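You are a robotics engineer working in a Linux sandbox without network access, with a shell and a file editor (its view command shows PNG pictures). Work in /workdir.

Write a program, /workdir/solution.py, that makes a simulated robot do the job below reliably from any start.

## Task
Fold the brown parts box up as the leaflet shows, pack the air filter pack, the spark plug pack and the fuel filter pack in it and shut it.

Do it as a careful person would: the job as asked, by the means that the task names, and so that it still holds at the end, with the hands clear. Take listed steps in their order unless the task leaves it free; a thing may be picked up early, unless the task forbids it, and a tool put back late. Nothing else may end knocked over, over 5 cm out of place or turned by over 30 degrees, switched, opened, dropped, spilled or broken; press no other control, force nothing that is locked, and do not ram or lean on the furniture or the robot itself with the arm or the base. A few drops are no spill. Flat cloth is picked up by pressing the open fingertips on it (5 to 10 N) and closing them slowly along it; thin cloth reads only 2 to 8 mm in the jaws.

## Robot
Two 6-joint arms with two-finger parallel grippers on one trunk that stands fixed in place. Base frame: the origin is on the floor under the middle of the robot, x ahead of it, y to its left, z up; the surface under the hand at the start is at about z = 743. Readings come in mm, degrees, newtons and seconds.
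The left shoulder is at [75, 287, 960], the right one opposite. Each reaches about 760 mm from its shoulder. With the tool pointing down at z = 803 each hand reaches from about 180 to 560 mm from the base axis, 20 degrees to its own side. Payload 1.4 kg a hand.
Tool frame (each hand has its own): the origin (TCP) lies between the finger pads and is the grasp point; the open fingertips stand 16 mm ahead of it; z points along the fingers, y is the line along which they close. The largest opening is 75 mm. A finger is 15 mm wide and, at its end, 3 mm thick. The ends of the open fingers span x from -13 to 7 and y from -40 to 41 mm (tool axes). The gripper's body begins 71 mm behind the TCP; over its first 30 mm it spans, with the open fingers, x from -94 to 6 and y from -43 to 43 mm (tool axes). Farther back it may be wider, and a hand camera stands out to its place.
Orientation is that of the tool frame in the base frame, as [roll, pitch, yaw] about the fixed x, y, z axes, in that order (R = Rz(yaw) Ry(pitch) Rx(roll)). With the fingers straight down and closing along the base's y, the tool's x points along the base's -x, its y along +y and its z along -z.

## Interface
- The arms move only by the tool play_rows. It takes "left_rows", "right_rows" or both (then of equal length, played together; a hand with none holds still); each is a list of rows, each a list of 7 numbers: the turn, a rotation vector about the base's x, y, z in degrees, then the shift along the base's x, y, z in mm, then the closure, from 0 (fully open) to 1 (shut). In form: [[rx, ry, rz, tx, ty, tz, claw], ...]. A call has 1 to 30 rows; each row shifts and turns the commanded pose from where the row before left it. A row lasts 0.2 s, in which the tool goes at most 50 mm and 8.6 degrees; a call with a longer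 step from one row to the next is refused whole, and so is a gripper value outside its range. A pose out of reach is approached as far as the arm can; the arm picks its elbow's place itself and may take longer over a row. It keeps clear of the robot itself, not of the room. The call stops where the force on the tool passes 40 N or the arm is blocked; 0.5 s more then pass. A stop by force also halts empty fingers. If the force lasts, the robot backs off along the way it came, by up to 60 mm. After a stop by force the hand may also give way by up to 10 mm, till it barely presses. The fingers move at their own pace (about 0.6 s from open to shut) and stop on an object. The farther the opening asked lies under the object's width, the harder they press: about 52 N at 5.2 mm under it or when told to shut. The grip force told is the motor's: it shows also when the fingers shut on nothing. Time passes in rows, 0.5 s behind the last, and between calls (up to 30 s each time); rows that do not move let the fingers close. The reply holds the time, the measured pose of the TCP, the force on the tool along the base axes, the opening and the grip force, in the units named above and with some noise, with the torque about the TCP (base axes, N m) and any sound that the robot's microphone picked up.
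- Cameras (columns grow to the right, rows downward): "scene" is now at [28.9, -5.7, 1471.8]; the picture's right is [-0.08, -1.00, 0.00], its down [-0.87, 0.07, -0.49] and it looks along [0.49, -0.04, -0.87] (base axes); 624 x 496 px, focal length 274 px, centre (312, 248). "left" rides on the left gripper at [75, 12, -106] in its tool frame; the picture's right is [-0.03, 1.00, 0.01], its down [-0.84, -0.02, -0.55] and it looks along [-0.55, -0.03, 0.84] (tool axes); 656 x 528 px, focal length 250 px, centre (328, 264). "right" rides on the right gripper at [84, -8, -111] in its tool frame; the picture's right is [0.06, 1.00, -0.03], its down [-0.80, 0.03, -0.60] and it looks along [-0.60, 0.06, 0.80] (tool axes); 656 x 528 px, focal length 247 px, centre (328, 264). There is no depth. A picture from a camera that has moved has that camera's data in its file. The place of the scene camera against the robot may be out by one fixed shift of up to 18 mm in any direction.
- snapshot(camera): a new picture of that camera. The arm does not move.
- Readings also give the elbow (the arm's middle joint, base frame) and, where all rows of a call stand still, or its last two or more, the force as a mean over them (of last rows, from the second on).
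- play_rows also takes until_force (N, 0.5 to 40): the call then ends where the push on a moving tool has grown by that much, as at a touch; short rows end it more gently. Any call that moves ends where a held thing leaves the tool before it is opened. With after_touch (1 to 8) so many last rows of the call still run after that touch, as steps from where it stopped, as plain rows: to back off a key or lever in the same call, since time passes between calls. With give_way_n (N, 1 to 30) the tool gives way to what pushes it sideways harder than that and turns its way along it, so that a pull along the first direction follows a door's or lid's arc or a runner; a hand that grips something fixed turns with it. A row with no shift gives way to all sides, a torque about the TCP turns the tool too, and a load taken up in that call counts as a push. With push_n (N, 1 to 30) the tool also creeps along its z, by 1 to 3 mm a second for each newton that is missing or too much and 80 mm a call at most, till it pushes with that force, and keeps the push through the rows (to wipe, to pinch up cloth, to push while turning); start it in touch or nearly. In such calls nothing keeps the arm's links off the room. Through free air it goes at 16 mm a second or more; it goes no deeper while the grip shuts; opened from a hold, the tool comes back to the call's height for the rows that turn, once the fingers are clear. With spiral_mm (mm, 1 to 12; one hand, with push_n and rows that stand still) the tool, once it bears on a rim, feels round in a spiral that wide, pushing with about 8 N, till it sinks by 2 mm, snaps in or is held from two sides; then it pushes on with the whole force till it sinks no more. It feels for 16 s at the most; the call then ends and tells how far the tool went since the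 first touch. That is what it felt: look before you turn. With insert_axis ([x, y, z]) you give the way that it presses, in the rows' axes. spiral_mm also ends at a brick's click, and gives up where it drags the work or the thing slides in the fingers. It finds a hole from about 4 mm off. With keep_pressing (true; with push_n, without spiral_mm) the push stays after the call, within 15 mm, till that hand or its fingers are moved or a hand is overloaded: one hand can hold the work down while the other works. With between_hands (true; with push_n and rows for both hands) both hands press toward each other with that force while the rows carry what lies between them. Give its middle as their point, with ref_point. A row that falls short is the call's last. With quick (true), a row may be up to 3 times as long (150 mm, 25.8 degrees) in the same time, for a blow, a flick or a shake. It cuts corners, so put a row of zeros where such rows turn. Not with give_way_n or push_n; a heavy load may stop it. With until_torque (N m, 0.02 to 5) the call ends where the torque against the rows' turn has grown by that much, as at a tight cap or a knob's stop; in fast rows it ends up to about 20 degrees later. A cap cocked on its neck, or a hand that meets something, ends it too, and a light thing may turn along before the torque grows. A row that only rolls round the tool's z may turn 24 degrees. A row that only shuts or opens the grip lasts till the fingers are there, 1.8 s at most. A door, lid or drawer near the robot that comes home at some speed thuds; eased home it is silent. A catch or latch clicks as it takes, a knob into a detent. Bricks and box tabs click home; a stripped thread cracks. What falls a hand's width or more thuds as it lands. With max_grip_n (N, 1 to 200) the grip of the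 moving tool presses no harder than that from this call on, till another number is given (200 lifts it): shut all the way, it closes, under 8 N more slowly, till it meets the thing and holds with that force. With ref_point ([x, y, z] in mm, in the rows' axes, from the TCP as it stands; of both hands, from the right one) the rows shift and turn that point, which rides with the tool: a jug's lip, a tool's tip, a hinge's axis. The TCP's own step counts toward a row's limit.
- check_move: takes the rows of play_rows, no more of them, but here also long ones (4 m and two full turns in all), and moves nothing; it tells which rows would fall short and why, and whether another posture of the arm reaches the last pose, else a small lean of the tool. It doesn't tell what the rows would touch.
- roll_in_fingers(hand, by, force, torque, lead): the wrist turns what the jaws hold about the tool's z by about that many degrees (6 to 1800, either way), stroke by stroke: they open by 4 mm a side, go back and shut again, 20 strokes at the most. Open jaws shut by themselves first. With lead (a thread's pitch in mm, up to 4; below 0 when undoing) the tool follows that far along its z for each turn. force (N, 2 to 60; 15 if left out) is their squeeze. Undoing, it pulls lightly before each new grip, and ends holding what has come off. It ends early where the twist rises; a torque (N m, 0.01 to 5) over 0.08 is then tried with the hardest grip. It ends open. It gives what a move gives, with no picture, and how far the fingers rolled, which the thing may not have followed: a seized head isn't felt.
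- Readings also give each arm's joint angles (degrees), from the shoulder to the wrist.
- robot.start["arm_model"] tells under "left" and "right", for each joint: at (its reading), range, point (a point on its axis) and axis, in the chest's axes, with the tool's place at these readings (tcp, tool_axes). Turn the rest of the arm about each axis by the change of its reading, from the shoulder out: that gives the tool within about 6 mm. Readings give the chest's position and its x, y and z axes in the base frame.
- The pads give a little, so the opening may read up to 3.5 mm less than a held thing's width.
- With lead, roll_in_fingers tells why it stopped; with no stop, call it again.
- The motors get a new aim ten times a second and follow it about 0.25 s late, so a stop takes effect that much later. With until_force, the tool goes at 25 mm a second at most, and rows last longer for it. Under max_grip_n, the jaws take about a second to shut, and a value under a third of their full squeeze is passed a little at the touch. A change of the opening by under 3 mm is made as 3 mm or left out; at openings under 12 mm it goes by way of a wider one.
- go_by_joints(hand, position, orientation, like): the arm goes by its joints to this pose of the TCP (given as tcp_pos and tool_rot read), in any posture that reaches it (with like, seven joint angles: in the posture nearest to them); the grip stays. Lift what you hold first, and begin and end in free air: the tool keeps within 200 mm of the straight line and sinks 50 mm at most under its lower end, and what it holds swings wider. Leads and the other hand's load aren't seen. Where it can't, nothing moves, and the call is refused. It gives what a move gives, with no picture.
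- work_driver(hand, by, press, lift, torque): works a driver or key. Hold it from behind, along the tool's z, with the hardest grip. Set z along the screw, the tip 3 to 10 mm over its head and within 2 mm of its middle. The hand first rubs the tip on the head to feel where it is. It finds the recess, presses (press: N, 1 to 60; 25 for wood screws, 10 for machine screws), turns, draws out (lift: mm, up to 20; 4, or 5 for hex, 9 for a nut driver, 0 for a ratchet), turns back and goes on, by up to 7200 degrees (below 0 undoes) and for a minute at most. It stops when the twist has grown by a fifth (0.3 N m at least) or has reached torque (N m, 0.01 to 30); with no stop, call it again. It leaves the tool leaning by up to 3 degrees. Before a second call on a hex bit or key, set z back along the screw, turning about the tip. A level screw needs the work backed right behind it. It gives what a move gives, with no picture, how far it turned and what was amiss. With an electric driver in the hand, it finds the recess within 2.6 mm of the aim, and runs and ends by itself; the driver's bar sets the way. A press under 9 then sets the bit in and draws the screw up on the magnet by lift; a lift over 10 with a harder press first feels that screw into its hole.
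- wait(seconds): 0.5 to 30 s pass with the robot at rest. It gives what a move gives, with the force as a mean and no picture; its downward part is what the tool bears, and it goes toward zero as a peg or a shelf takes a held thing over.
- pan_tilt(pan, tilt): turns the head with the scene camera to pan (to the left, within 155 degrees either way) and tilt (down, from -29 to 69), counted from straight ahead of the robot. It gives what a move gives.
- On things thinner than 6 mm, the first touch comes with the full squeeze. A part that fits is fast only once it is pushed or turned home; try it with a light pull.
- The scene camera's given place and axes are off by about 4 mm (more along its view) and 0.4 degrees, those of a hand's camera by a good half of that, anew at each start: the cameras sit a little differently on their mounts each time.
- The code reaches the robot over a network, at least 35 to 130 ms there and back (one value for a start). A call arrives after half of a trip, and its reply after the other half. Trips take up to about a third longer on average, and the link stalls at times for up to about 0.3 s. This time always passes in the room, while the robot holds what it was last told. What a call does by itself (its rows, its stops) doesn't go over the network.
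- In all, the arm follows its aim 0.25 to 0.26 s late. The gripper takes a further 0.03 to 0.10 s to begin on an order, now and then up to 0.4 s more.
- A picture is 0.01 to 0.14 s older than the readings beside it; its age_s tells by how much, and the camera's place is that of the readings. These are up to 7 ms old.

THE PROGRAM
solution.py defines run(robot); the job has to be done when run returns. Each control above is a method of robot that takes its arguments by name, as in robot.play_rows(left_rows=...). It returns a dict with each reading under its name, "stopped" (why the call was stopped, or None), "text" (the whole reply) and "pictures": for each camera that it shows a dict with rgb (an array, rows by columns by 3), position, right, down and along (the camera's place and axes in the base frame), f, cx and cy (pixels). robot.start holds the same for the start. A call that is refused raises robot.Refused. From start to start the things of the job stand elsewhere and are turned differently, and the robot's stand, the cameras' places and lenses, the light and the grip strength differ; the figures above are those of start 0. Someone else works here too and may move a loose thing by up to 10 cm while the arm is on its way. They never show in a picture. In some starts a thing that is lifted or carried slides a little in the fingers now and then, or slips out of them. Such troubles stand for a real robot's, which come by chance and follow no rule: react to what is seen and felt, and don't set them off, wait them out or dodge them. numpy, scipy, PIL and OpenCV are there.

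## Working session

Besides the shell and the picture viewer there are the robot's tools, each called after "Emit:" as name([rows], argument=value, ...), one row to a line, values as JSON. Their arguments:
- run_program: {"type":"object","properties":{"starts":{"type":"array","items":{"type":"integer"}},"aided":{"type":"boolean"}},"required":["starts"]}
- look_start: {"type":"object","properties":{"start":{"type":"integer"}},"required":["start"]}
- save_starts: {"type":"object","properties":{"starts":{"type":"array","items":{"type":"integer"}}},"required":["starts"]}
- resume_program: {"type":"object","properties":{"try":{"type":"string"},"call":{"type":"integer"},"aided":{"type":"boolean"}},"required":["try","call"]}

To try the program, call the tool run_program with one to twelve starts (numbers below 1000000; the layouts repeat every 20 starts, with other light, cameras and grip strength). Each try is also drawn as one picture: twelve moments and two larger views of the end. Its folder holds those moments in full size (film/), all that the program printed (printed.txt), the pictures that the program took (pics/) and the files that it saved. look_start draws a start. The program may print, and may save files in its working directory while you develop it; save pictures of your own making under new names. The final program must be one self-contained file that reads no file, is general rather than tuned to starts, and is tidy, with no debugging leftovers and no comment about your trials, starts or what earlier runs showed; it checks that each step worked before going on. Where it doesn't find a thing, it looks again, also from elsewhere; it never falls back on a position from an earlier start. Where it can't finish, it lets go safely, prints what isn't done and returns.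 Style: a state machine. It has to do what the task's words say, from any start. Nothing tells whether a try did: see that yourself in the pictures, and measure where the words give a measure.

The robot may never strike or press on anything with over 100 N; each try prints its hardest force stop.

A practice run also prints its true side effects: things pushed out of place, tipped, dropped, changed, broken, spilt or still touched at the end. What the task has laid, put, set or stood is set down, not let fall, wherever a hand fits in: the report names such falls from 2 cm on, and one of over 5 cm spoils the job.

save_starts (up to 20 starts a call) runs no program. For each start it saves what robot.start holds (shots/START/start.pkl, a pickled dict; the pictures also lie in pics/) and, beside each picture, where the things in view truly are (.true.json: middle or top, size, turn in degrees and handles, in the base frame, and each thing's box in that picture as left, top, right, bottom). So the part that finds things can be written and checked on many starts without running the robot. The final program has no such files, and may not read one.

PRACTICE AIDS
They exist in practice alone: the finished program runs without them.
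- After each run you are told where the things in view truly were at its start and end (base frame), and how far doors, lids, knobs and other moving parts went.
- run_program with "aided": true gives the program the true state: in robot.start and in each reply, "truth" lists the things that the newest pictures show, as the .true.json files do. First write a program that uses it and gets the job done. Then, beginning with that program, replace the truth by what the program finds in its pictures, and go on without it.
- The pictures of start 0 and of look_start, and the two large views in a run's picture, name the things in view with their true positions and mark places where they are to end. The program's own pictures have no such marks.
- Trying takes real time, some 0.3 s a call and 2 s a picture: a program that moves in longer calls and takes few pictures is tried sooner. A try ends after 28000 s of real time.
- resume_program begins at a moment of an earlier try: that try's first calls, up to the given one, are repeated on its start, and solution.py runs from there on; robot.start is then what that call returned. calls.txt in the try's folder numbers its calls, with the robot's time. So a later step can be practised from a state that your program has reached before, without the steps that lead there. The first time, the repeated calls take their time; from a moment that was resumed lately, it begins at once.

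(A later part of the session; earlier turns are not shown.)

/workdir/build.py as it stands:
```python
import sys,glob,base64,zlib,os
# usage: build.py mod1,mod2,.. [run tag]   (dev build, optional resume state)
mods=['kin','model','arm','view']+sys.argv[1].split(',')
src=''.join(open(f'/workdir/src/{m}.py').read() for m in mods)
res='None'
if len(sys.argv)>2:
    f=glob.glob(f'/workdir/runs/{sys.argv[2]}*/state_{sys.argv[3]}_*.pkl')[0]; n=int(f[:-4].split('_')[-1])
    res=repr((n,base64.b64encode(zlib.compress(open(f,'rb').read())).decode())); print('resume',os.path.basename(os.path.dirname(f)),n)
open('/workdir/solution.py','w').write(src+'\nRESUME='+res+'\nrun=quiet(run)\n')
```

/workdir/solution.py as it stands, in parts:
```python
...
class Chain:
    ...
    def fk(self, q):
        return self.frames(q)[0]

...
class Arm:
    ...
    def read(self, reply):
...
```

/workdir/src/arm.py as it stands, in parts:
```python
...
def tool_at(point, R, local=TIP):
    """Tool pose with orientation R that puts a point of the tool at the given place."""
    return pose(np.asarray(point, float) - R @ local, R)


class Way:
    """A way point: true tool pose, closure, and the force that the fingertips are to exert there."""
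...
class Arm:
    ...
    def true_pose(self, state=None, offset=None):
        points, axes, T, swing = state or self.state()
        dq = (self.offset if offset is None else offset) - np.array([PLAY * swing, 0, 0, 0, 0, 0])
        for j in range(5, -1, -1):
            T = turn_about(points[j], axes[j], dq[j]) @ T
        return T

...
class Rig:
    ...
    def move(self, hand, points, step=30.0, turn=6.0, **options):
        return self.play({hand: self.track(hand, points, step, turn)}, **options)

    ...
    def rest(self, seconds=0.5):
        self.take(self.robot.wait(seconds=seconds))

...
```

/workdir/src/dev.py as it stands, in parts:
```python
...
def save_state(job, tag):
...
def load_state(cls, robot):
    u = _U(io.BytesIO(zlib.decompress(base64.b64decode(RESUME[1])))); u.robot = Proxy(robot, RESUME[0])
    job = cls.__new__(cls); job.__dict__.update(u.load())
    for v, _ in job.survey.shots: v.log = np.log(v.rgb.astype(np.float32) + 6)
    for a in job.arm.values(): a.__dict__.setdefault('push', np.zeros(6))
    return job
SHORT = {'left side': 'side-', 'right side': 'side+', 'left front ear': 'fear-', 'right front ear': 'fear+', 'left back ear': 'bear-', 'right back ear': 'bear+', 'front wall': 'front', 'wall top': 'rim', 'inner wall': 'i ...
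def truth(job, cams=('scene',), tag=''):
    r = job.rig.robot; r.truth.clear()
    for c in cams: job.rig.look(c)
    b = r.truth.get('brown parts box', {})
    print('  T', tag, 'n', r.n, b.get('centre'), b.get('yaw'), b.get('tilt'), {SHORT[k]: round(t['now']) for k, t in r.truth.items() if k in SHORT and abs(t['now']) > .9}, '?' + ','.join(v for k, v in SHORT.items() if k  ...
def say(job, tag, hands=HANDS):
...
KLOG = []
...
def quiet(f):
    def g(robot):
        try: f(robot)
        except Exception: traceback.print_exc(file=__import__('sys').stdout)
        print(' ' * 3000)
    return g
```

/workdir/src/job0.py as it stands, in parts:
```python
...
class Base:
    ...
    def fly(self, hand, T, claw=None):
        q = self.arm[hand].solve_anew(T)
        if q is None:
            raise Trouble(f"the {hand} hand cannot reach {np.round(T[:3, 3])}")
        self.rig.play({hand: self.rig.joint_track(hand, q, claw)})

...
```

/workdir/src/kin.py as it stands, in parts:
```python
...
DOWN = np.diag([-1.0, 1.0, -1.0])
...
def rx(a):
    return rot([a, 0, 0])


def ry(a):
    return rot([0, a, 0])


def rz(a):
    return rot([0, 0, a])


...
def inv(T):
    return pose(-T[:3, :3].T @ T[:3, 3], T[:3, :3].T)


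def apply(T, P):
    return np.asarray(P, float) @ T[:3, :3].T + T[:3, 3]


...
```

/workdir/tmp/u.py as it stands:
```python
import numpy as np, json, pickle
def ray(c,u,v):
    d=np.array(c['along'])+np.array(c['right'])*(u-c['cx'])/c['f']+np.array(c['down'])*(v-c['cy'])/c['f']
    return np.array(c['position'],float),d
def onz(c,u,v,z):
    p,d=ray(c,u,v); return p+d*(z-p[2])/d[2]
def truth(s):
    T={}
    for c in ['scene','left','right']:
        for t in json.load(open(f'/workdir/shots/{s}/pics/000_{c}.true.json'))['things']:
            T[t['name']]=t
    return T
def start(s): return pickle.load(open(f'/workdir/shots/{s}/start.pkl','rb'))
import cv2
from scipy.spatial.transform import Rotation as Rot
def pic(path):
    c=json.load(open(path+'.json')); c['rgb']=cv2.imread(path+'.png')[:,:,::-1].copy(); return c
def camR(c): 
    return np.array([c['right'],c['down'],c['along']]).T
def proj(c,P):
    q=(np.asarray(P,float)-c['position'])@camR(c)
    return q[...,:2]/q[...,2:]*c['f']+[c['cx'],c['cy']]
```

View /workdir/start0/pics/000_scene.png

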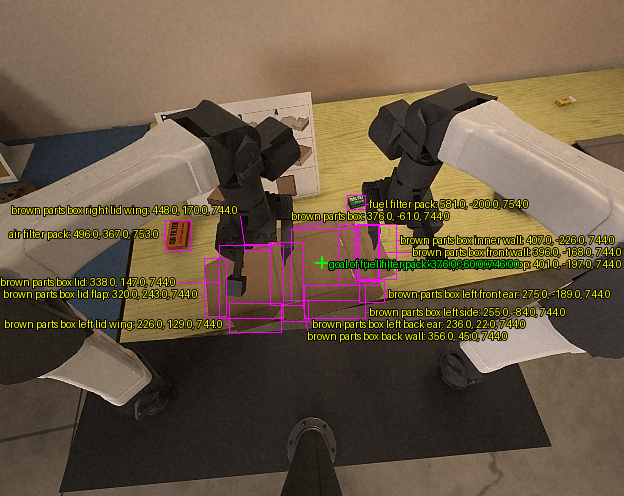

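```bash
cd /workdir; python3 -c "
import json
t=json.load(open('shots/7/pics/000_scene.true.json'))
for x in (t if isinstance(t,list) else t['things']): print(json.dumps(x)[:420])
"; ls runs/011_start7 runs/011_start7/pics | head -40; cat tmp/mos.py tmp/lib.py
```

```text
{"name": "brown parts box", "centre": [307.0, 6.0, 748.0], "size": [193.0, 163.0, 3.0], "yaw": 5.0, "tilt": 0, "foot_top_z": [746.0, 749.0], "box": [265, 210, 343, 293]}
{"name": "air filter pack", "centre": [408.0, 338.0, 758.0], "size": [93.0, 55.0, 23.0], "yaw": 141.0, "tilt": 0, "foot_top_z": [746.0, 769.0], "box": [142, 194, 189, 236]}
{"name": "brown parts box inside", "top": [307.0, 7.0, 749.0], "size": [166.0, 126.0], "yaw": 5.0}
{"name": "spark plug pack", "centre": [227.0, -332.0, 758.0], "size": [83.0, 25.0, 23.0], "yaw": -26.0, "tilt": 0, "foot_top_z": [746.0, 769.0], "box": [440, 255, 463, 292]}
{"name": "fuel filter pack", "centre": [366.0, -322.0, 758.0], "size": [62.0, 30.0, 25.0], "yaw": 13.0, "tilt": 0, "foot_top_z": [746.0, 771.0], "box": [423, 206, 448, 235]}
{"name": "brown parts box inner wall", "centre": [323.0, -161.0, 748.0], "handles": [[324.0, -179.0, 748.0]], "moves": "turns", "axis": [-1.0, -0.09, 0.0], "pivot": [320.0, -135.0, 748.0], "now": -0.0, "shut_open": [90.0, 0.0], "box": [354, 207, 390, 279]}
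{"name": "brown parts box wall top", "centre": [320.0, -132.0, 748.0], "moves": "turns", "axis": [-1.0, -0.09, 0.0], "pivot": [320.0, -128.0, 748.0], "now": -0.0, "shut_open": [90.0, 0.0], "box": [351, 208, 368, 280]}
{"name": "brown parts box front wall", "centre": [317.0, -102.0, 748.0], "moves": "turns", "axis": [-1.0, -0.09, 0.0], "pivot": [315.0, -76.0, 748.0], "now": -0.0, "shut_open": [90.0, 0.0], "box": [330, 207, 366, 284]}
{"name": "brown parts box right front ear", "centre": [440.0, -90.0, 748.0], "handles": [[437.0, -113.0, 748.0]], "moves": "turns", "axis": [-1.0, -0.09, 0.0], "pivot": [438.0, -61.0, 748.0], "now": -0.0, "shut_open": [90.0, 0.0], "box": [326, 191, 352, 209]}
{"name": "brown parts box back wall", "centre": [298.0, 113.0, 748.0], "moves": "turns", "axis": [1.0, 0.09, 0.0], "pivot": [300.0, 87.0, 748.0], "now": -0.0, "shut_open": [90.0, 0.0], "box": [243, 218, 272, 296]}
{"name": "brown parts box left front ear", "centre": [195.0, -113.0, 748.0], "handles": [[207.0, -134.0, 748.0]], "moves": "turns", "axis": [-1.0, -0.09, 0.0], "pivot": [191.0, -83.0, 748.0], "now": -0.0, "shut_open": [90.0, 0.0], "box": [342, 282, 370, 296]}
{"name": "brown parts box left back ear", "centre": [175.0, 102.0, 748.0], "handles": [[184.0, 125.0, 748.0]], "moves": "turns", "axis": [1.0, 0.09, 0.0], "pivot": [177.0, 72.0, 748.0], "now": 0.0, "shut_open": [90.0, 0.0], "box": [247, 294, 274, 300]}
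{"name": "brown parts box left side", "centre": [185.0, -6.0, 748.0], "moves": "turns", "axis": [-0.09, 1.0, 0.0], "pivot": [211.0, -3.0, 748.0], "now": 0.0, "shut_open": [90.0, 0.0], "box": [273, 284, 344, 299]}
{"name": "brown parts box lid", "centre": [288.0, 216.0, 748.0], "moves": "turns", "axis": [1.0, 0.09, 0.0], "pivot": [295.0, 140.0, 748.0], "now": 0.0, "shut_open": [90.0, 0.0], "box": [179, 222, 248, 303]}
{"name": "brown parts box left lid wing", "centre": [176.0, 209.0, 748.0], "handles": [[158.0, 220.0, 748.0]], "moves": "turns", "axis": [-0.09, 1.0, 0.0], "pivot": [197.0, 208.0, 748.0], "now": 0.0, "shut_open": [90.0, 0.0], "box": [183, 294, 245, 303]}
{"name": "brown parts box right side", "centre": [430.0, 17.0, 748.0], "moves": "turns", "axis": [0.09, -1.0, 0.0], "pivot": [403.0, 14.0, 748.0], "now": 0.0, "shut_open": [90.0, 0.0], "box": [265, 192, 329, 217]}
runs/011_start7:
calls.txt
film
film.png
pics
printed.txt
solution.py
state_end_55.pkl

runs/011_start7/pics:
035_left.json
035_left.png
038_left.json
038_left.png
042_left.json
042_left.png
052_left.json
052_left.png
055_left.json
055_left.png
065_left.json
065_left.png
069_left.json
069_left.png
import sys,glob,cv2,numpy as np
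# mos.py run cols scale sel...   sel: index into sorted pics (python slice or int); hand pics are turned upright
fs=sorted(glob.glob(glob.glob(f'/workdir/runs/{sys.argv[1]}*')[0]+'/pics/*.png'))
cols=int(sys.argv[2]); sc=float(sys.argv[3]); sel=[]
for a in sys.argv[4:]:
    if a in('left','right','scene'): fs=[f for f in fs if a in f]; continue
    sel+= fs[slice(*[int(x) if x else None for x in a.split(':')])] if ':' in a else [fs[int(a)]]
ims=[]
for f in sel:
    m=cv2.imread(f)
    if 'scene' in f: m=cv2.resize(m[130:380,157:467],(656,528),interpolation=cv2.INTER_CUBIC)
    else: m=m[::-1,::-1].copy()
    m=cv2.convertScaleAbs(m,alpha=min(2,235/np.percentile(m,97)))
    m=cv2.resize(m,None,fx=sc,fy=sc,interpolation=cv2.INTER_AREA); cv2.putText(m,f.split('/')[-1][:-4],(3,14),0,.5,(0,255,255),1); ims.append(m)
while len(ims)%cols: ims.append(ims[0]*0)
cv2.imwrite('/workdir/tmp/a.png',np.vstack([np.hstack(ims[i:i+cols]) for i in range(0,len(ims),cols)]))
import sys; sys.path.insert(0,'/workdir/tmp')
from u import *
for _n in ('kin','model','arm','view'): exec(compile(open(f'/workdir/src/{_n}.py').read(),_n,'exec'))
np.set_printoptions(suppress=True,linewidth=200,precision=2)
```

```bash
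cd /workdir; cat > src/exp.py <<'EOF'
def run(robot):
    job=load_state(Base,robot)
    rig=job.rig; B=job.box
    def P(x,y,z): return apply(B,[x,y,z])
    def V(x,y,z): return B[:3,:3]@[x,y,z]
    yaw=job.survey.places[-1][2]
    RL=rz(yaw)@rx(-35)@rz(-90)@DOWN
    job.fly('left',tool_at(P(-10,45,60),RL),1)
    out=np.array([4,-37.5,16.])
    def ang(): 
        truth(job,('right',)); return rig.robot.truth['right side']['now']
    def W(R,th,f,r=53,dz=0,ft=0,**k):
        c,s=np.cos(np.radians(th)),np.sin(np.radians(th))
        p=P(96.5+r*c+1.4*s,-25,r*s-1.4*c+dz)
        return Way(tool_at(p,R,out),0,V(-f*c-ft*s,0,-f*s+ft*c),out,**k)
    def tell(tag):
        a=job.arm['right']; T=inv(B)@a.true_pose()
        print(tag,apply(T,out),B[:3,:3].T@a.force,end=' ')
    job.fly('right',W(rz(yaw)@ry(8)@rz(90)@DOWN,0,0,r=62,dz=40).T,0)
    rig.move('left',[Way(tool_at(P(-10,45,1.4),RL)),Way(None,None,[0,0,-25])])
    for lean,pitch,f in ((0,8,8),(0,8,13),(0,20,13),(20,8,13),(0,8,18)):
        R=rz(yaw)@ry(pitch)@rx(lean)@rz(90)@DOWN
        print('==',lean,pitch,f)
        rig.move('right',[W(R,0,0,r=62,dz=20),W(R,0,0,r=62,dz=-4,rows=3)]); tell('down'); print()
        rig.move('right',[W(R,0,0,r=53,dz=-4,rows=2),W(R,0,f,dz=-4,rows=4)]); tell('push'); ang()
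        ok=True
        for th in (6,12,22,35,50):
            rig.move('right',[W(R,th,f,rows=3,ft=min(th/6,3))]); tell(th)
            if ang()<th/2-4: ok=False; break
        if ok: break
        rig.move('right',[W(R,th,0,dz=10),W(R,0,0,r=62,dz=30)])
    if ok:
        rig.move('right',[W(R,50,0,rows=3),W(R,50,0,r=85)]); tell('free'); ang()
        rig.rest(5); ang()
    save_state(job,'end')
EOF
python3 build.py job0,dev,exp 004 cal
```

```text
resume 004_start7 17
```

Emit:
resume_program(try="004_start7", call=17, aided=true)

```text
start 7: the program ran to its end; ended at 36 s after 1 calls; force stops 0; side effects: none; picture: runs/012_start7/film.png
truly, at the start (base frame, mm): brown parts box middle [307.0, 6.0, 748.0], turned 5.0 degrees; air filter pack middle [408.0, 338.0, 758.0], turned 141.0 degrees; brown parts box inside top [307.0, 7.0, 749.0], turned 5.0 degrees; spark plug pack middle [227.0, -332.0, 758.0], turned -26.0 degrees; fuel filter pack middle [366.0, -322.0, 758.0], turned 13.0 degrees; brown parts box inner wall middle [323.0, -161.0, 748.0], turned to -0.0 degrees (shut 90.0, open 0.0); brown parts box wall top middle [320.0, -132.0, 748.0], turned to -0.0 degrees (shut 90.0, open 0.0); brown parts box front wall middle [317.0, -102.0, 748.0], turned to -0.0 degrees (shut 90.0, open 0.0); brown parts box right front ear middle [440.0, -90.0, 748.0], turned to -0.0 degrees (shut 90.0, open 0.0); brown parts box back wall middle [298.0, 113.0, 748.0], turned to -0.0 degrees (shut 90.0, open 0.0); brown parts box left front ear middle [195.0, -113.0, 748.0], turned to -0.0 degrees (shut 90.0, open 0.0); brown parts box left back ear middle [175.0, 102.0, 748.0], turned to 0.0 degrees (shut 90.0, open 0.0); brown parts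 box left side middle [185.0, -6.0, 748.0], turned to 0.0 degrees (shut 90.0, open 0.0); brown parts box lid middle [288.0, 216.0, 748.0], turned to 0.0 degrees (shut 90.0, open 0.0); brown parts box left lid wing middle [176.0, 209.0, 748.0], turned to 0.0 degrees (shut 90.0, open 0.0); brown parts box right side middle [430.0, 17.0, 748.0], turned to 0.0 degrees (shut 90.0, open 0.0)
truly, at the end (base frame, mm): brown parts box middle [307.0, 6.0, 748.0], turned 5.0 degrees; air filter pack middle [408.0, 338.0, 758.0], turned 141.0 degrees; brown parts box inside top [307.0, 7.0, 749.0], turned 5.0 degrees; spark plug pack middle [227.0, -332.0, 758.0], turned -26.0 degrees; fuel filter pack middle [366.0, -322.0, 758.0], turned 13.0 degrees; brown parts box back wall middle [298.0, 113.0, 748.0], turned to -0.0 degrees (shut 90.0, open 0.0); brown parts box left back ear middle [175.0, 102.0, 748.0], turned to 0.0 degrees (shut 90.0, open 0.0); brown parts box left side middle [185.0, -6.0, 748.0], turned to 0.0 degrees (shut 90.0, open 0.0); brown parts box right back ear middle [420.0, 124.0, 748.0], turned to 0.0 degrees (shut 90.0, open 0.0); brown parts box right side middle [430.0, 17.0, 748.0], turned to 0.0 degrees (shut 90.0, open 0.0); brown parts box lid middle [288.0, 216.0, 748.0], turned to 0.0 degrees (shut 90.0, open 0.0); brown parts box front wall middle [317.0, -102.0, 748.0], turned to -0.0 degrees (shut 90.0, open 0.0); brown parts box left lid wing middle [176.0, 209.0, 748.0], turned to 0.0 degrees (shut 90.0, open 0.0); brown parts box wall top middle [320.0, -132.0, 748.0], turned to -0.0 degrees (shut 90.0, open 0.0); brown parts box left front ear middle [195.0, -113.0, 748.0], turned to -0.0 degrees (shut 90.0, open 0.0); brown parts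 box right lid wing middle [400.0, 230.0, 748.0], turned to 0.0 degrees (shut 90.0, open 0.0)
truly, parts that move: brown parts box inner wall turns from 90 (shut) to 0 (open) degrees: -0 at the start, -0 to -0 on the way, -0 at the end; brown parts box wall top turns from 90 (shut) to 0 (open) degrees: -0 at the start, -0 to -0 on the way, -0 at the end; brown parts box front wall turns from 90 (shut) to 0 (open) degrees: -0 at the start, -0 to -0 on the way, -0 at the end; brown parts box right front ear turns from 90 (shut) to 0 (open) degrees: -0 at the start, -0 to -0 on the way, -0 at the end; brown parts box back wall turns from 90 (shut) to 0 (open) degrees: -0 at the start, -0 to -0 on the way, -0 at the end; brown parts box left front ear turns from 90 (shut) to 0 (open) degrees: -0 at the start, -0 to -0 on the way, -0 at the end; brown parts box left back ear turns from 90 (shut) to 0 (open) degrees: 0 at the start, 0 to 0 on the way, 0 at the end; brown parts box left side turns from 90 (shut) to 0 (open) degrees: 0 at the start, 0 to 0 on the way, 0 at the end
```

```bash
cd /workdir; cat > p.sh <<'EOF'
#!/bin/bash
# p.sh [run prefix]: printed.txt of the last (or given) run
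d=$(ls -d runs/${1}* | tail -1); echo $d; sed 's/ *$//' $d/printed.txt | cut -c1-${W:-220}
EOF
chmod +x p.sh; ./p.sh
```

```text
runs/012_start7
Traceback (most recent call last):
  File "solution.py", line 755, in g
    try: f(robot)
         ~^^^^^^^
  File "solution.py", line 777, in run
    job.fly('right',W(rz(yaw)@ry(8)@rz(90)@DOWN,0,0,r=62,dz=40).T,0)
    ~~~~~~~^^^^^^^^^^^^^^^^^^^^^^^^^^^^^^^^^^^^^^^^^^^^^^^^^^^^^^^^^
  File "solution.py", line 649, in fly
    raise Trouble(f"the {hand} hand cannot reach {np.round(T[:3, 3])}")
<run_path>.Trouble: the right hand cannot reach [437.  -3. 809.]
```

```bash
cd /workdir; cat > dry.py <<'EOF'
# dry run of solution.py: kinematics only (arms follow exactly), truth angles are all 999
import pickle,sys,collections,numpy as np
g={'__name__':'sol'}; exec(compile(open('solution.py').read(),'solution.py','exec'),g)
st=pickle.load(open('shots/7/start.pkl','rb'))
class R:
    start=st; Refused=Exception
    def __getattr__(s,k): return lambda **kw: {'text':''}
def play(s,tracks,**o):
    for h,t in tracks.items():
        a=s.arm[h]; a.q,a.claw,a.push=t[-1]; a.q_read=a.q.copy(); a.as_read=a.chain.fk(a.q); a.aim=a.as_read.copy(); a.width=75*(1-a.claw)
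    return True
g['Rig'].play=play; g['Rig'].rest=lambda s,t=0:None; g['Rig'].look=lambda s,c:None
def truth(job,*a,**k): job.rig.robot.truth=collections.defaultdict(lambda:{'now':float(sys.argv[1]) if len(sys.argv)>1 else 999})
g['truth']=truth; g['save_state']=lambda *a:None; g['print']=lambda *a,**k:None; g['DRY']=True
g['run'](R()); print('dry done')
EOF
python3 - <<'EOF'
import re
s=open('/workdir/src/exp.py').read()
s=s.replace("job.fly('right',W(rz(yaw)@ry(8)@rz(90)@DOWN,0,0,r=62,dz=40).T,0)","job.fly('right',W(rz(yaw)@ry(8)@rx(20)@rz(90)@DOWN,0,0,r=62,dz=40).T,0)")
s=s.replace("((0,8,8),(0,8,13),(0,20,13),(20,8,13),(0,8,18))","((20,6,9),(20,6,14),(30,20,14),(20,6,19))").replace("-25,r*s","-45,r*s")
open('/workdir/src/exp.py','w').write(s)
EOF
python3 build.py job0,dev,exp 004 cal; python3 dry.py 0; python3 dry.py
```

```text
resume 004_start7 17
dry done
dry done
```

Emit:
resume_program(try="004_start7", call=17, aided=true)

```text
start 7: the program ran to its end; ended at 75 s after 39 calls; force stops 0; side effects: kit box is still touched; picture: runs/013_start7/film.png
truly, at the start (base frame, mm): brown parts box middle [307.0, 6.0, 748.0], turned 5.0 degrees; air filter pack middle [408.0, 338.0, 758.0], turned 141.0 degrees; brown parts box inside top [307.0, 7.0, 749.0], turned 5.0 degrees; spark plug pack middle [227.0, -332.0, 758.0], turned -26.0 degrees; fuel filter pack middle [366.0, -322.0, 758.0], turned 13.0 degrees; brown parts box inner wall middle [323.0, -161.0, 748.0], turned to -0.0 degrees (shut 90.0, open 0.0); brown parts box wall top middle [320.0, -132.0, 748.0], turned to -0.0 degrees (shut 90.0, open 0.0); brown parts box front wall middle [317.0, -102.0, 748.0], turned to -0.0 degrees (shut 90.0, open 0.0);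 brown parts box right front ear middle [440.0, -90.0, 748.0], turned to -0.0 degrees (shut 90.0, open 0.0); brown parts box back wall middle [298.0, 113.0, 748.0], turned to -0.0 degrees (shut 90.0, open 0.0); brown parts box left front ear middle [195.0, -113.0, 748.0], turned to -0.0 degrees (shut 90.0, open 0.0); brown parts box left back ear middle [175.0, 102.0, 748.0], turned to 0.0 degrees (shut 90.0, open 0.0); brown parts box left side middle [185.0, -6.0, 748.0], turned to 0.0 degrees (shut 90.0, open 0.0); brown parts box lid middle [288.0, 216.0, 748.0], turned to 0.0 degrees (shut 90.0, open 0.0); brown parts box left lid wing middle [176.0, 209.0, 748.0], turned to 0.0 degrees (shut 90.0, open 0.0); brown parts box right side middle [430.0, 17.0, 748.0], turned to 0.0 degrees (shut 90.0, open 0.0)
truly, at the end (base frame, mm): brown parts box middle [295.0, 2.0, 748.0], turned 0.0 degrees; air filter pack middle [408.0, 338.0, 758.0], turned 141.0 degrees; brown parts box inside top [295.0, 3.0, 749.0], turned 0.0 degrees; spark plug pack middle [227.0, -332.0, 758.0], turned -26.0 degrees; brown parts box back wall middle [295.0, 110.0, 748.0], turned to 0.0 degrees (shut 90.0, open 0.0); brown parts box right side middle [418.0, 2.0, 748.0], turned to 1.2 degrees (shut 90.0, open 0.0); brown parts box right front ear middle [418.0, -105.0, 748.0], turned to 0.0 degrees (shut 90.0, open 0.0); brown parts box left back ear middle [172.0, 109.0, 748.0], turned to 0.0 degrees (shut 90.0, open 0.0); brown parts box left side middle [172.0, 1.0, 748.0], turned to 0.0 degrees (shut 90.0, open 0.0); brown parts box right back ear middle [418.0, 110.0, 748.0], turned to 0.0 degrees (shut 90.0, open 0.0); brown parts box lid middle [294.0, 213.0, 748.0], turned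 to -0.0 degrees (shut 90.0, open 0.0); brown parts box front wall middle [295.0, -107.0, 748.0], turned to 0.0 degrees (shut 90.0, open 0.0); brown parts box wall top middle [295.0, -137.0, 748.0], turned to 0.0 degrees (shut 90.0, open 0.0); brown parts box left lid wing middle [182.0, 216.0, 748.0], turned to 0.0 degrees (shut 90.0, open 0.0); brown parts box inner wall middle [296.0, -166.0, 748.0], turned to -0.0 degrees (shut 90.0, open 0.0); brown parts box right lid wing middle [407.0, 217.0, 748.0], turned to 0.0 degrees (shut 90.0, open 0.0)
truly, parts that move: brown parts box inner wall turns from 90 (shut) to 0 (open) degrees: -0 at the start, -0 to -0 on the way, -0 at the end; brown parts box wall top turns from 90 (shut) to 0 (open) degrees: -0 at the start, -0 to -0 on the way, 0 at the end; brown parts box front wall turns from 90 (shut) to 0 (open) degrees: -0 at the start, -0 to -0 on the way, 0 at the end; brown parts box right front ear turns from 90 (shut) to 0 (open) degrees: -0 at the start, -0 to -0 on the way, 0 at the end; brown parts box back wall turns from 90 (shut) to 0 (open) degrees: -0 at the start, -0 to -0 on the way, 0 at the end; brown parts box left front ear turns from 90 (shut) to 0 (open) degrees: -0 at the start, -0 to -0 on the way, 0 at the end; brown parts box left back ear turns from 90 (shut) to 0 (open) degrees: 0 at the start, 0 to 0 on the way, 0 at the end; brown parts box left side turns from 90 (shut) to 0 (open) degrees: 0 at the start, 0 to 0 on the way, 0 at the end
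```

```bash
cd /workdir; W=150 ./p.sh
```

```text
runs/013_start7
== 20 6 9
down [160.2 -45.9  -1.4] [ 0.4 -0.4  1. ]
push [149.2 -45.7  -2.4] [ 4.8 -2.7  5.2]   T  n 23 [307.0, 6.0, 748.0] 5.0 0 {} ?fear-,flap
6 [149.2 -45.9  -1.5] [ 6.6 -1.2  0.1]   T  n 25 [307.0, 5.0, 748.0] 5.0 0 {} ?fear-,flap
12 [149.2 -46.2   1.1] [10.2 -0.6 -2. ]   T  n 27 [307.0, 5.0, 748.0] 5.0 0 {'side+': 3} ?fear-,flap
22 [145.3 -49.6   7.5] [ 9.5 -1.6 -1.3]   T  n 29 [305.0, 4.0, 748.0] 4.0 0 {'side+': 10} ?fear-,flap
35 [ 72.1 -61.1   4.8] [ 0.4 -0.3 -0.7]   T  n 31 [304.0, 3.0, 748.0] 3.0 0 {} ?flap,wing+
== 20 6 14
down [158.7 -41.   -0.8] [1.2 0.4 0. ]
push [142.6 -43.   -2.7] [ 8.2 -1.1  3.8]   T  n 35 [304.0, 3.0, 748.0] 3.0 0 {} ?fear-,flap
6 [142.5 -43.2  -2.2] [11.6 -0.9  1.5]   T  n 37 [303.0, 3.0, 748.0] 3.0 0 {} ?fear-,flap
12 [139.2 -45.7  -2.1] [10.5 -1.8  1.5]   T  n 39 [301.0, 3.0, 748.0] 2.0 0 {} ?fear-,flap
== 30 20 14
down [158.1 -41.9   0.4] [-1.4 -0.8  3.4]
push [140.  -44.3   0.2] [ 4.9 -2.   3.9]   T  n 43 [301.0, 3.0, 748.0] 2.0 0 {'side+': 1} ?fear-,flap
6 [140.  -44.5   0.6] [11.1 -0.9  1. ]   T  n 45 [301.0, 2.0, 748.0] 2.0 0 {'side+': 1} ?fear-,flap
12 [139.6 -45.1   0.5] [11.9 -1.4  1.4]   T  n 47 [300.0, 2.0, 748.0] 2.0 0 {'side+': 1} ?fear-,flap
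== 20 6 19
down [161.5 -44.8  -0.8] [-0.  -0.4  0.8]
push [134.  -44.6  -3.7] [16.1 -2.4  5. ]   T  n 51 [300.0, 2.0, 748.0] 2.0 0 {'side+': 1} ?fear-,flap
6 [135.1 -43.6  -2.6] [11.5 -2.4  1.7]   T  n 53 [300.0, 2.0, 748.0] 2.0 0 {'side+': 1} ?fear-,flap
12 [129.4 -47.2  -2.7] [14.4 -1.6  3.6]   T  n 55 [295.0, 2.0, 748.0] 0.0 0 {'side+': 1} ?fear-,flap
== saved end call 56 t 75.2
```

```bash
cd /workdir; sed -n 18,24p runs/013_start7/calls.txt | cut -c1-300; ls runs/*/ | grep -i pkl
```

```text
18 36.2 s play_rows
19 39.9 s play_rows
20 41.9 s play_rows
21 43.3 s play_rows
22 45.1 s play_rows
23 45.2 s snapshot
24 46.5 s play_rows
cal.pkl
state_cal_17.pkl
state_a45_35.pkl
state_a45_56.pkl
k.pkl
state_a90_33.pkl
state_end_57.pkl
state_end_37.pkl
state_end_44.pkl
state_end_55.pkl
state_end_56.pkl
```

```bash
cd /workdir; python3 tmp/mos.py 013 3 0.6 right 0:6 >/dev/null; ls runs/013_start7/film | head -20
```

```text
00_29s.png
01_36s.png
02_36s.png
03_42s.png
04_48s.png
05_53s.png
06_53s.png
07_59s.png
08_64s.png
09_71s.png
10_71s.png
11_75s.png
```

View /workdir/tmp/a.png

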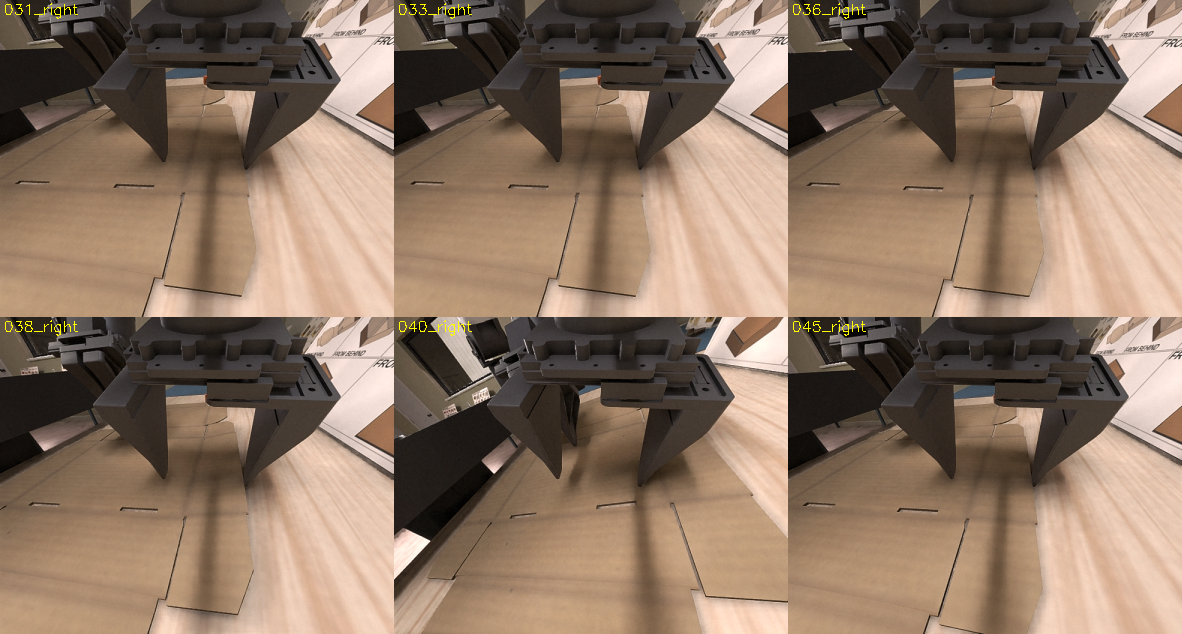

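```bash
cd /workdir; cat > src/exp.py <<'EOF'
def run(robot):
    job=load_state(Base,robot)
    rig=job.rig; B=job.box
    def P(x,y,z): return apply(B,[x,y,z])
    def V(x,y,z): return B[:3,:3]@[x,y,z]
    yaw=job.survey.places[-1][2]
    RL=rz(yaw)@rx(-30)@rz(-90)@DOWN
    job.fly('left',tool_at(P(122,10,60),RL),1)
    out=np.array([3,-37.5,16.])
    def ang(): 
        truth(job,('right',)); return rig.robot.truth['right front ear']['now']
    def W(R,th,f,r=59.5,dz=0,ft=0,**k):
        c,s=np.cos(np.radians(th)),np.sin(np.radians(th))
        p=P(118,-78.5-r*c-1.4*s,r*s-1.4*c+dz)
        return Way(tool_at(p,R,out),0,V(0,f*c+ft*s,-f*s+ft*c),out,**k)
    def tell(tag):
        a=job.arm['right']; T=inv(B)@a.true_pose()
        print(tag,apply(T,out),B[:3,:3].T@a.force,end=' ')
    R=rz(yaw)@rx(10)@DOWN
    job.fly('right',W(R,0,0,r=68,dz=40).T,0)
    rig.move('left',[Way(tool_at(P(122,10,1.4),RL)),Way(None,None,[0,0,-20])])
    for f in (3,5,8):
        print('==',f)
        rig.move('right',[W(R,0,0,r=68,dz=20),W(R,0,0,r=68,dz=-5,rows=3)]); tell('down'); print()
        rig.move('right',[W(R,0,0,dz=-5,rows=2),W(R,0,f,dz=-5,rows=3)]); tell('push'); ang()
        ok=True
        for ths in ((5,10,15,20),(27,34,41),(48,55,62)):
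            rig.move('right',[W(R,th,f,ft=1.5) for th in ths]); tell(ths[-1])
            if ang()<ths[-1]/2-6: ok=False; break
        if ok: break
        rig.move('right',[W(R,ths[-1],0,dz=10),W(R,0,0,r=68,dz=30)])
    if ok:
        rig.move('right',[W(R,62,0,r=90,rows=3)]); tell('free'); ang()
        rig.rest(5); ang()
    save_state(job,'end')
    pickle.dump(KLOG,open('k.pkl','wb'))
EOF
python3 build.py job0,dev,exp 004 cal; python3 dry.py 0; python3 dry.py
```

```text
resume 004_start7 17
dry done
dry done
```

Emit:
resume_program(try="004_start7", call=17, aided=true)

```text
start 7: the program ran to its end; ended at 64 s after 26 calls; force stops 0; side effects: kit box right side is still touched; picture: runs/014_start7/film.png
truly, at the start (base frame, mm): brown parts box middle [307.0, 6.0, 748.0], turned 5.0 degrees; air filter pack middle [408.0, 338.0, 758.0], turned 141.0 degrees; brown parts box inside top [307.0, 7.0, 749.0], turned 5.0 degrees; spark plug pack middle [227.0, -332.0, 758.0], turned -26.0 degrees; fuel filter pack middle [366.0, -322.0, 758.0], turned 13.0 degrees; brown parts box inner wall middle [323.0, -161.0, 748.0], turned to -0.0 degrees (shut 90.0, open 0.0); brown parts box wall top middle [320.0, -132.0, 748.0], turned to -0.0 degrees (shut 90.0, open 0.0); brown parts box front wall middle [317.0, -102.0, 748.0], turned to -0.0 degrees (shut 90.0, open 0.0); brown parts box right front ear middle [440.0, -90.0, 748.0], turned to -0.0 degrees (shut 90.0, open 0.0); brown parts box back wall middle [298.0, 113.0, 748.0], turned to -0.0 degrees (shut 90.0, open 0.0); brown parts box left front ear middle [195.0, -113.0, 748.0], turned to -0.0 degrees (shut 90.0, open 0.0); brown parts box left back ear middle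 [175.0, 102.0, 748.0], turned to 0.0 degrees (shut 90.0, open 0.0); brown parts box left side middle [185.0, -6.0, 748.0], turned to 0.0 degrees (shut 90.0, open 0.0); brown parts box lid middle [288.0, 216.0, 748.0], turned to 0.0 degrees (shut 90.0, open 0.0); brown parts box left lid wing middle [176.0, 209.0, 748.0], turned to 0.0 degrees (shut 90.0, open 0.0); brown parts box right side middle [430.0, 17.0, 748.0], turned to 0.0 degrees (shut 90.0, open 0.0)
truly, at the end (base frame, mm): brown parts box middle [307.0, 6.0, 748.0], turned 5.0 degrees; air filter pack middle [408.0, 338.0, 758.0], turned 141.0 degrees; brown parts box inside top [307.0, 7.0, 749.0], turned 5.0 degrees; spark plug pack middle [227.0, -332.0, 758.0], turned -26.0 degrees; fuel filter pack middle [366.0, -322.0, 758.0], turned 13.0 degrees; brown parts box right side middle [430.0, 17.0, 748.0], turned to -0.0 degrees (shut 90.0, open 0.0); brown parts box right back ear middle [420.0, 124.0, 748.0], turned to 0.0 degrees (shut 90.0, open 0.0); brown parts box right front ear middle [439.0, -88.0, 759.0], turned to 23.3 degrees (shut 90.0, open 0.0); brown parts box back wall middle [298.0, 113.0, 748.0], turned to 0.0 degrees (shut 90.0, open 0.0); brown parts box front wall middle [317.0, -102.0, 748.0], turned to -0.0 degrees (shut 90.0, open 0.0); brown parts box wall top middle [320.0, -132.0, 748.0], turned to -0.0 degrees (shut 90.0, open 0.0); brown parts box inner wall middle [323.0, -161.0, 748.0], turned to -0.0 degrees (shut 90.0, open 0.0); brown parts box right lid wing middle [400.0, 230.0, 748.0], turned to 0.0 degrees (shut 90.0, open 0.0); brown parts box lid middle [288.0, 216.0, 748.0], turned to -0.0 degrees (shut 90.0, open 0.0); brown parts box left side middle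 [185.0, -6.0, 748.0], turned to -0.0 degrees (shut 90.0, open 0.0); brown parts box left back ear middle [175.0, 102.0, 748.0], turned to 0.0 degrees (shut 90.0, open 0.0)
truly, parts that move: brown parts box inner wall turns from 90 (shut) to 0 (open) degrees: -0 at the start, -0 to -0 on the way, -0 at the end; brown parts box wall top turns from 90 (shut) to 0 (open) degrees: -0 at the start, -0 to -0 on the way, -0 at the end; brown parts box front wall turns from 90 (shut) to 0 (open) degrees: -0 at the start, -0 to -0 on the way, -0 at the end; brown parts box right front ear turns from 90 (shut) to 0 (open) degrees: -0 at the start, -0 to 49.7 on the way, 23.3 at the end; brown parts box back wall turns from 90 (shut) to 0 (open) degrees: -0 at the start, -0 to -0 on the way, 0 at the end; brown parts box left front ear turns from 90 (shut) to 0 (open) degrees: -0 at the start, -0 to -0 on the way, -0 at the end; brown parts box left back ear turns from 90 (shut) to 0 (open) degrees: 0 at the start, 0 to 0 on the way, 0 at the end; brown parts box left side turns from 90 (shut) to 0 (open) degrees: 0 at the start, 0 to 0 on the way, -0 at the end
```

```bash
cd /workdir; W=130 ./p.sh
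```

```text
runs/014_start7
== 3
down [ 120.2 -147.7   -2.5] [-0.  -0.5  1.1]
push [ 119.  -136.    -2.1] [ 2.5 -2.6 -0.6]   T  n 23 [307.0, 6.0, 748.0] 5.0 0 {} ?flap,wing-
20 [ 119.  -133.6   15.8] [-0.4 -3.2 -0.6]   T  n 25 [307.0, 6.0, 748.0] 5.0 0 {'fear+': 17} ?flap,wing-
41 [ 119.  -122.2   37. ] [-1.9 -3.8  2.3]   T  n 27 [307.0, 6.0, 748.0] 5.0 0 {'fear+': 41} ?flap,wing-
62 [ 118.4 -113.2   47.6] [-3.7 -6.7 -0.3]   T  n 29 [307.0, 6.0, 748.0] 5.0 0 {'fear+': 22} ?flap,wing-
== 5
down [ 119.8 -144.1   -2.3] [1.1 0.1 0.2]
push [ 119.5 -124.5   -1.8] [ 0.6 -2.6  0.6]   T  n 33 [307.0, 6.0, 748.0] 5.0 0 {'fear+': 28} ?flap,wing-
20 [ 117.6 -112.    15.1] [-2.1 -2.3 -0.2]   T  n 35 [307.0, 6.0, 748.0] 5.0 0 {'fear+': 47} ?flap,wing-
41 [ 115.6 -112.6   26. ] [-0.5 -2.8 -1.6]   T  n 37 [307.0, 6.0, 748.0] 5.0 0 {'fear+': 49} ?flap,wing-
62 [ 115.7 -115.4   38. ] [-4.3 -6.6 -1. ]   T  n 39 [307.0, 6.0, 748.0] 5.0 0 {'fear+': 50} ?flap,wing-
free [ 117.6 -118.2   74.2] [3.3 1.2 0. ]   T  n 41 [307.0, 6.0, 748.0] 5.0 0 {'fear+': 23} ?flap,wing-
  T  n 43 [307.0, 6.0, 748.0] 5.0 0 {'fear+': 23} ?flap,wing-
== saved end call 43 t 64.1
```

```bash
cd /workdir; cat > src/exp.py <<'EOF'
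def run(robot):
    job=load_state(Base,robot)
    rig=job.rig; B=job.box
    def P(x,y,z): return apply(B,[x,y,z])
    def V(x,y,z): return B[:3,:3]@[x,y,z]
    yaw=job.survey.places[-1][2]
    RL=rz(yaw)@rx(-45)@rz(-90)@DOWN
    out=np.array([3,-37.5,16.])
    def ang(): 
        truth(job,('right',)); return rig.robot.truth['right front ear']['now']
    def W(R,th,f=0,r=42,dz=0,ft=0,**k):
        c,s=np.cos(np.radians(th)),np.sin(np.radians(th))
        p=P(118,-78.5-r*c-1.4*s,r*s-1.4*c+dz)
        return Way(tool_at(p,R,out),0,V(0,f*c+ft*s,-f*s+ft*c),out,**k)
    def tell(tag):
        a=job.arm['right']; T=inv(B)@a.true_pose()
        print(tag,apply(T,out),B[:3,:3].T@a.force,end=' ')
    R=rz(yaw)@rx(25)@DOWN
    rig.move('right',[W(R,0,r=75,dz=60),W(R,0,r=75,dz=6),W(R,0,r=50,dz=6)])
    rig.move('left',[Way(),Way(tool_at(P(122,60,20),RL)),Way(tool_at(P(122,60,1.4),RL)),Way(None,None,[0,0,-20])])
    last=10
    for th in (70,90,110,130,150,170,170):
        rig.move('right',[W(R,t,ft=1.2) for t in np.arange(last+10,th+1,10)]+[W(R,th,ft=1.2,rows=3)]); tell(th); ang()
        last=th-70
        rig.move('right',[W(R,t) for t in np.arange(th-10,last-1,-10)]+[W(R,last,rows=2)]); tell('  back'); ang()
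    rig.rest(20); ang()
    save_state(job,'end')
EOF
python3 build.py job0,dev,exp 014 end; python3 dry.py
```

```text
resume 014_start7 43
dry done
```

Emit:
resume_program(try="014_start7", call=43, aided=true)

```text
start 7: the program ran to its end; ended at 128 s after 32 calls; force stops 0; side effects: kit box right side is still touched; kit box right front ear is still touched; picture: runs/015_start7/film.png
truly, at the start (base frame, mm): brown parts box middle [307.0, 6.0, 748.0], turned 5.0 degrees; air filter pack middle [408.0, 338.0, 758.0], turned 141.0 degrees; brown parts box inside top [307.0, 7.0, 749.0], turned 5.0 degrees; spark plug pack middle [227.0, -332.0, 758.0], turned -26.0 degrees; fuel filter pack middle [366.0, -322.0, 758.0], turned 13.0 degrees; brown parts box inner wall middle [323.0, -161.0, 748.0], turned to -0.0 degrees (shut 90.0, open 0.0); brown parts box wall top middle [320.0, -132.0, 748.0], turned to -0.0 degrees (shut 90.0, open 0.0); brown parts box front wall middle [317.0, -102.0, 748.0], turned to -0.0 degrees (shut 90.0, open 0.0); brown parts box right front ear middle [440.0, -90.0, 748.0], turned to -0.0 degrees (shut 90.0, open 0.0); brown parts box back wall middle [298.0, 113.0, 748.0], turned to -0.0 degrees (shut 90.0, open 0.0); brown parts box left front ear middle [195.0, -113.0, 748.0], turned to -0.0 degrees (shut 90.0, open 0.0); brown parts box left back ear middle [175.0, 102.0, 748.0], turned to 0.0 degrees (shut 90.0, open 0.0); brown parts box left side middle [185.0, -6.0, 748.0], turned to 0.0 degrees (shut 90.0, open 0.0); brown parts box lid middle [288.0, 216.0, 748.0], turned to 0.0 degrees (shut 90.0, open 0.0); brown parts box left lid wing middle [176.0, 209.0, 748.0], turned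 to 0.0 degrees (shut 90.0, open 0.0); brown parts box right side middle [430.0, 17.0, 748.0], turned to 0.0 degrees (shut 90.0, open 0.0)
truly, at the end (base frame, mm): brown parts box middle [308.0, 5.0, 748.0], turned 5.0 degrees; air filter pack middle [408.0, 338.0, 758.0], turned 141.0 degrees; brown parts box inside top [307.0, 7.0, 749.0], turned 5.0 degrees; spark plug pack middle [227.0, -332.0, 758.0], turned -26.0 degrees; fuel filter pack middle [366.0, -322.0, 758.0], turned 13.0 degrees; brown parts box right back ear middle [420.0, 124.0, 748.0], turned to 0.1 degrees (shut 90.0, open 0.0); brown parts box right front ear middle [437.0, -55.0, 776.0], turned to 101.8 degrees (shut 90.0, open 0.0); brown parts box right side middle [430.0, 17.0, 748.0], turned to -0.0 degrees (shut 90.0, open 0.0); brown parts box back wall middle [298.0, 113.0, 748.0], turned to 0.0 degrees (shut 90.0, open 0.0); brown parts box right lid wing middle [400.0, 229.0, 748.0], turned to 0.0 degrees (shut 90.0, open 0.0); brown parts box front wall middle [317.0, -102.0, 748.0], turned to -0.0 degrees (shut 90.0, open 0.0); brown parts box wall top middle [320.0, -132.0, 748.0], turned to -0.0 degrees (shut 90.0, open 0.0); brown parts box inner wall middle [323.0, -161.0, 748.0], turned to -0.0 degrees (shut 90.0, open 0.0); brown parts box lid middle [288.0, 216.0, 748.0], turned to -0.0 degrees (shut 90.0, open 0.0); brown parts box left back ear middle [175.0, 101.0, 748.0], turned to 0.0 degrees (shut 90.0, open 0.0); brown parts box left side middle [185.0, -6.0, 748.0], turned to -0.0 degrees (shut 90.0, open 0.0)
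truly, parts that move: brown parts box inner wall turns from 90 (shut) to 0 (open) degrees: -0 at the start, -0 to -0 on the way, -0 at the end; brown parts box wall top turns from 90 (shut) to 0 (open) degrees: -0 at the start, -0 to -0 on the way, -0 at the end; brown parts box front wall turns from 90 (shut) to 0 (open) degrees: -0 at the start, -0 to -0 on the way, -0 at the end; brown parts box right front ear turns from 90 (shut) to 0 (open) degrees: -0 at the start, -0 to 166.5 on the way, 101.8 at the end; brown parts box back wall turns from 90 (shut) to 0 (open) degrees: -0 at the start, -0 to -0 on the way, 0 at the end; brown parts box left front ear turns from 90 (shut) to 0 (open) degrees: -0 at the start, -0 to -0 on the way, -0 at the end; brown parts box left back ear turns from 90 (shut) to 0 (open) degrees: 0 at the start, 0 to 0 on the way, 0 at the end; brown parts box left side turns from 90 (shut) to 0 (open) degrees: 0 at the start, 0 to 0 on the way, -0 at the end
```

```bash
cd /workdir; W=110 ./p.sh
```

```text
runs/015_start7
70 [117.  -94.2  36.3] [-2.6 -1.5 -0.7]   T  n 47 [307.0, 6.0, 748.0] 5.0 0 {'fear+': 68} ?flap,wing-
  back [ 118.5 -120.     1.2] [ 0.1 -0.1  0.6]   T  n 49 [307.0, 6.0, 748.0] 5.0 0 {'fear+': 33} ?flap,wing-
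90 [118.1 -80.   43.1] [-2.7 -1.5 -0.1]   T  n 51 [307.0, 6.0, 748.0] 5.0 0 {'fear+': 89} ?flap,wing-
  back [ 120.1 -118.2   16.9] [1.3 1.  0.6]   T  n 53 [307.0, 6.0, 748.0] 5.0 0 {'fear+': 44} ?flap,wing-
110 [118.2 -65.1  41. ] [-2.8 -1.7  0.4]   T  n 55 [307.0, 6.0, 748.0] 5.0 0 {'fear+': 108} ?fear-,flap,wing-
  back [ 116.8 -110.    24.2] [1.2 0.5 0.1]   T  n 57 [307.0, 6.0, 748.0] 5.0 0 {'fear+': 55} ?flap,wing-
130 [117.5 -51.7  35.4] [-2.4 -1.1  0.7]   T  n 59 [307.0, 6.0, 748.0] 5.0 0 {'fear+': 127} ?fear-,flap,wing-
  back [117.2 -99.   33.1] [ 2.3  0.9 -0.2]   T  n 61 [307.0, 6.0, 748.0] 5.0 0 {'fear+': 66} ?flap,wing-
150 [118.  -43.   24.2] [-0.9 -0.9  0.6]   T  n 63 [307.0, 6.0, 748.0] 5.0 0 {'fear+': 146} ?fear-,flap,wing-
  back [118.2 -85.5  38.4] [ 1.5  0.5 -0.1]   T  n 65 [307.0, 6.0, 748.0] 5.0 0 {'fear+': 81} ?flap,wing-
170 [118.5 -38.5  11. ] [-1.6 -0.6  1.1]   T  n 67 [307.0, 6.0, 748.0] 5.0 0 {'fear+': 166} ?fear-,flap,wing-
  back [117.9 -69.9  38.4] [ 1.7  0.6 -0.2]   T  n 69 [307.0, 6.0, 748.0] 5.0 0 {'fear+': 104} ?fear-,flap,win
170 [118.5 -38.7  11.1] [-1.7 -0.8  1. ]   T  n 71 [307.0, 6.0, 748.0] 5.0 0 {'fear+': 166} ?fear-,flap,wing-
  back [116.8 -71.   39.1] [ 3.9  1.6 -0.9]   T  n 73 [307.0, 6.0, 748.0] 5.0 0 {'fear+': 102} ?flap,wing-
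  T  n 75 [308.0, 5.0, 748.0] 5.0 0 {'fear+': 102} ?flap,wing-
== saved end call 75 t 128.1
```

```bash
cd /workdir
python3 - <<'EOF'
s=open('/workdir/src/dev.py').read()
s=s.replace("        print(' ' * 3000)","        robot.pan_tilt(pan=150, tilt=-20)\n        print(' ' * 3000)")
s=s.replace("""    print('  T', tag, 'n', r.n, b.get('centre'), b.get('yaw'), b.get('tilt'), {SHORT[k]: round(t['now']) for k, t in r.truth.items() if k in SHORT and abs(t['now']) > .9}, '?' + ','.join(v for k, v in SHORT.items() if k not in r.truth))""",
"""    print('T' + tag, 'n%d' % r.n, *['%.0f' % v for v in (*b['centre'], b['yaw'], b['tilt'])] if b else '', ' '.join('%s=%.0f' % (SHORT[k], t['now']) for k, t in r.truth.items() if k in SHORT and abs(t['now']) > .9))""")
open('/workdir/src/dev.py','w').write(s)
EOF
cat > src/exp.py <<'EOF'
def run(robot):
    job=load_state(Base,robot)
    rig=job.rig; B=job.box
    def P(x,y,z): return apply(B,[x,y,z])
    def V(x,y,z): return B[:3,:3]@[x,y,z]
    yaw=job.survey.places[-1][2]
    RL=rz(yaw)@rx(-40)@rz(-90)@DOWN
    job.fly('left',tool_at(P(0,70,60),RL),1)
    out=np.array([3,-37.5,16.])
    def ang(): 
        truth(job,('right',)); return rig.robot.truth['right side']['now']
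    def W(R,th,f=0,r=53,dz=0,ft=0,**k):
        c,s=np.cos(np.radians(th)),np.sin(np.radians(th))
        p=P(96.5+r*c+1.4*s,-60,r*s-1.4*c+dz)
        return Way(tool_at(p,R,out),0,V(-f*c-ft*s,0,-f*s+ft*c),out,**k)
    def tell(tag):
        a=job.arm['right']; T=inv(B)@a.true_pose()
        print(tag,apply(T,out),B[:3,:3].T@a.force,end=' ')
    R=rz(yaw)@ry(8)@rz(90)@DOWN
    job.fly('right',W(R,0,0,r=62,dz=30).T,0)
    rig.move('left',[Way(tool_at(P(0,70,1.4),RL)),Way(None,None,[0,0,-25])])
    for f in (4,4,6,6):
        print('==',f)
        rig.move('right',[W(R,0,0,r=62,dz=20),W(R,0,0,r=62,dz=-5,rows=3)]); tell('down'); print()
        rig.move('right',[W(R,0,0,dz=-5,rows=2),W(R,0,f,dz=-5,rows=3)]); tell('push'); ang()
        for ths in ((4,8,12),(16,20),(25,30),(35,40,45)):
            rig.move('right',[W(R,th,f,ft=min(th/6,1+th/20)) for th in ths]); tell(ths[-1])
            a=ang()
            if a<ths[-1]/2-6: break
        rig.move('right',[W(R,ths[-1],0,r=62,dz=15,rows=2),W(R,0,0,r=65,dz=40)]); tell('free')
        if ang()>15: break
    save_state(job,'lift')
    last=10
    for th in (90,130,172):
        rig.move('right',[W(R,0,r=65,dz=5)]*(last==10)+[W(R,t,r=42,ft=1+t/40) for t in np.arange(last+10,th+1,10)]+[W(R,th,r=42,ft=1+th/40,rows=3)]); tell(th); ang()
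        last=th
    rig.move('right',[W(R,172,r=42,ft=15)]); tell('press'); ang()
    rig.move('right',[W(R,t,r=45) for t in np.arange(160,50,-10)]); tell('back'); ang()
    save_state(job,'end')
    pickle.dump(KLOG,open('k.pkl','wb'))
EOF
python3 build.py job0,dev,exp 004 cal; python3 dry.py 0; python3 dry.py
```

```text
resume 004_start7 17
dry done
dry done
```

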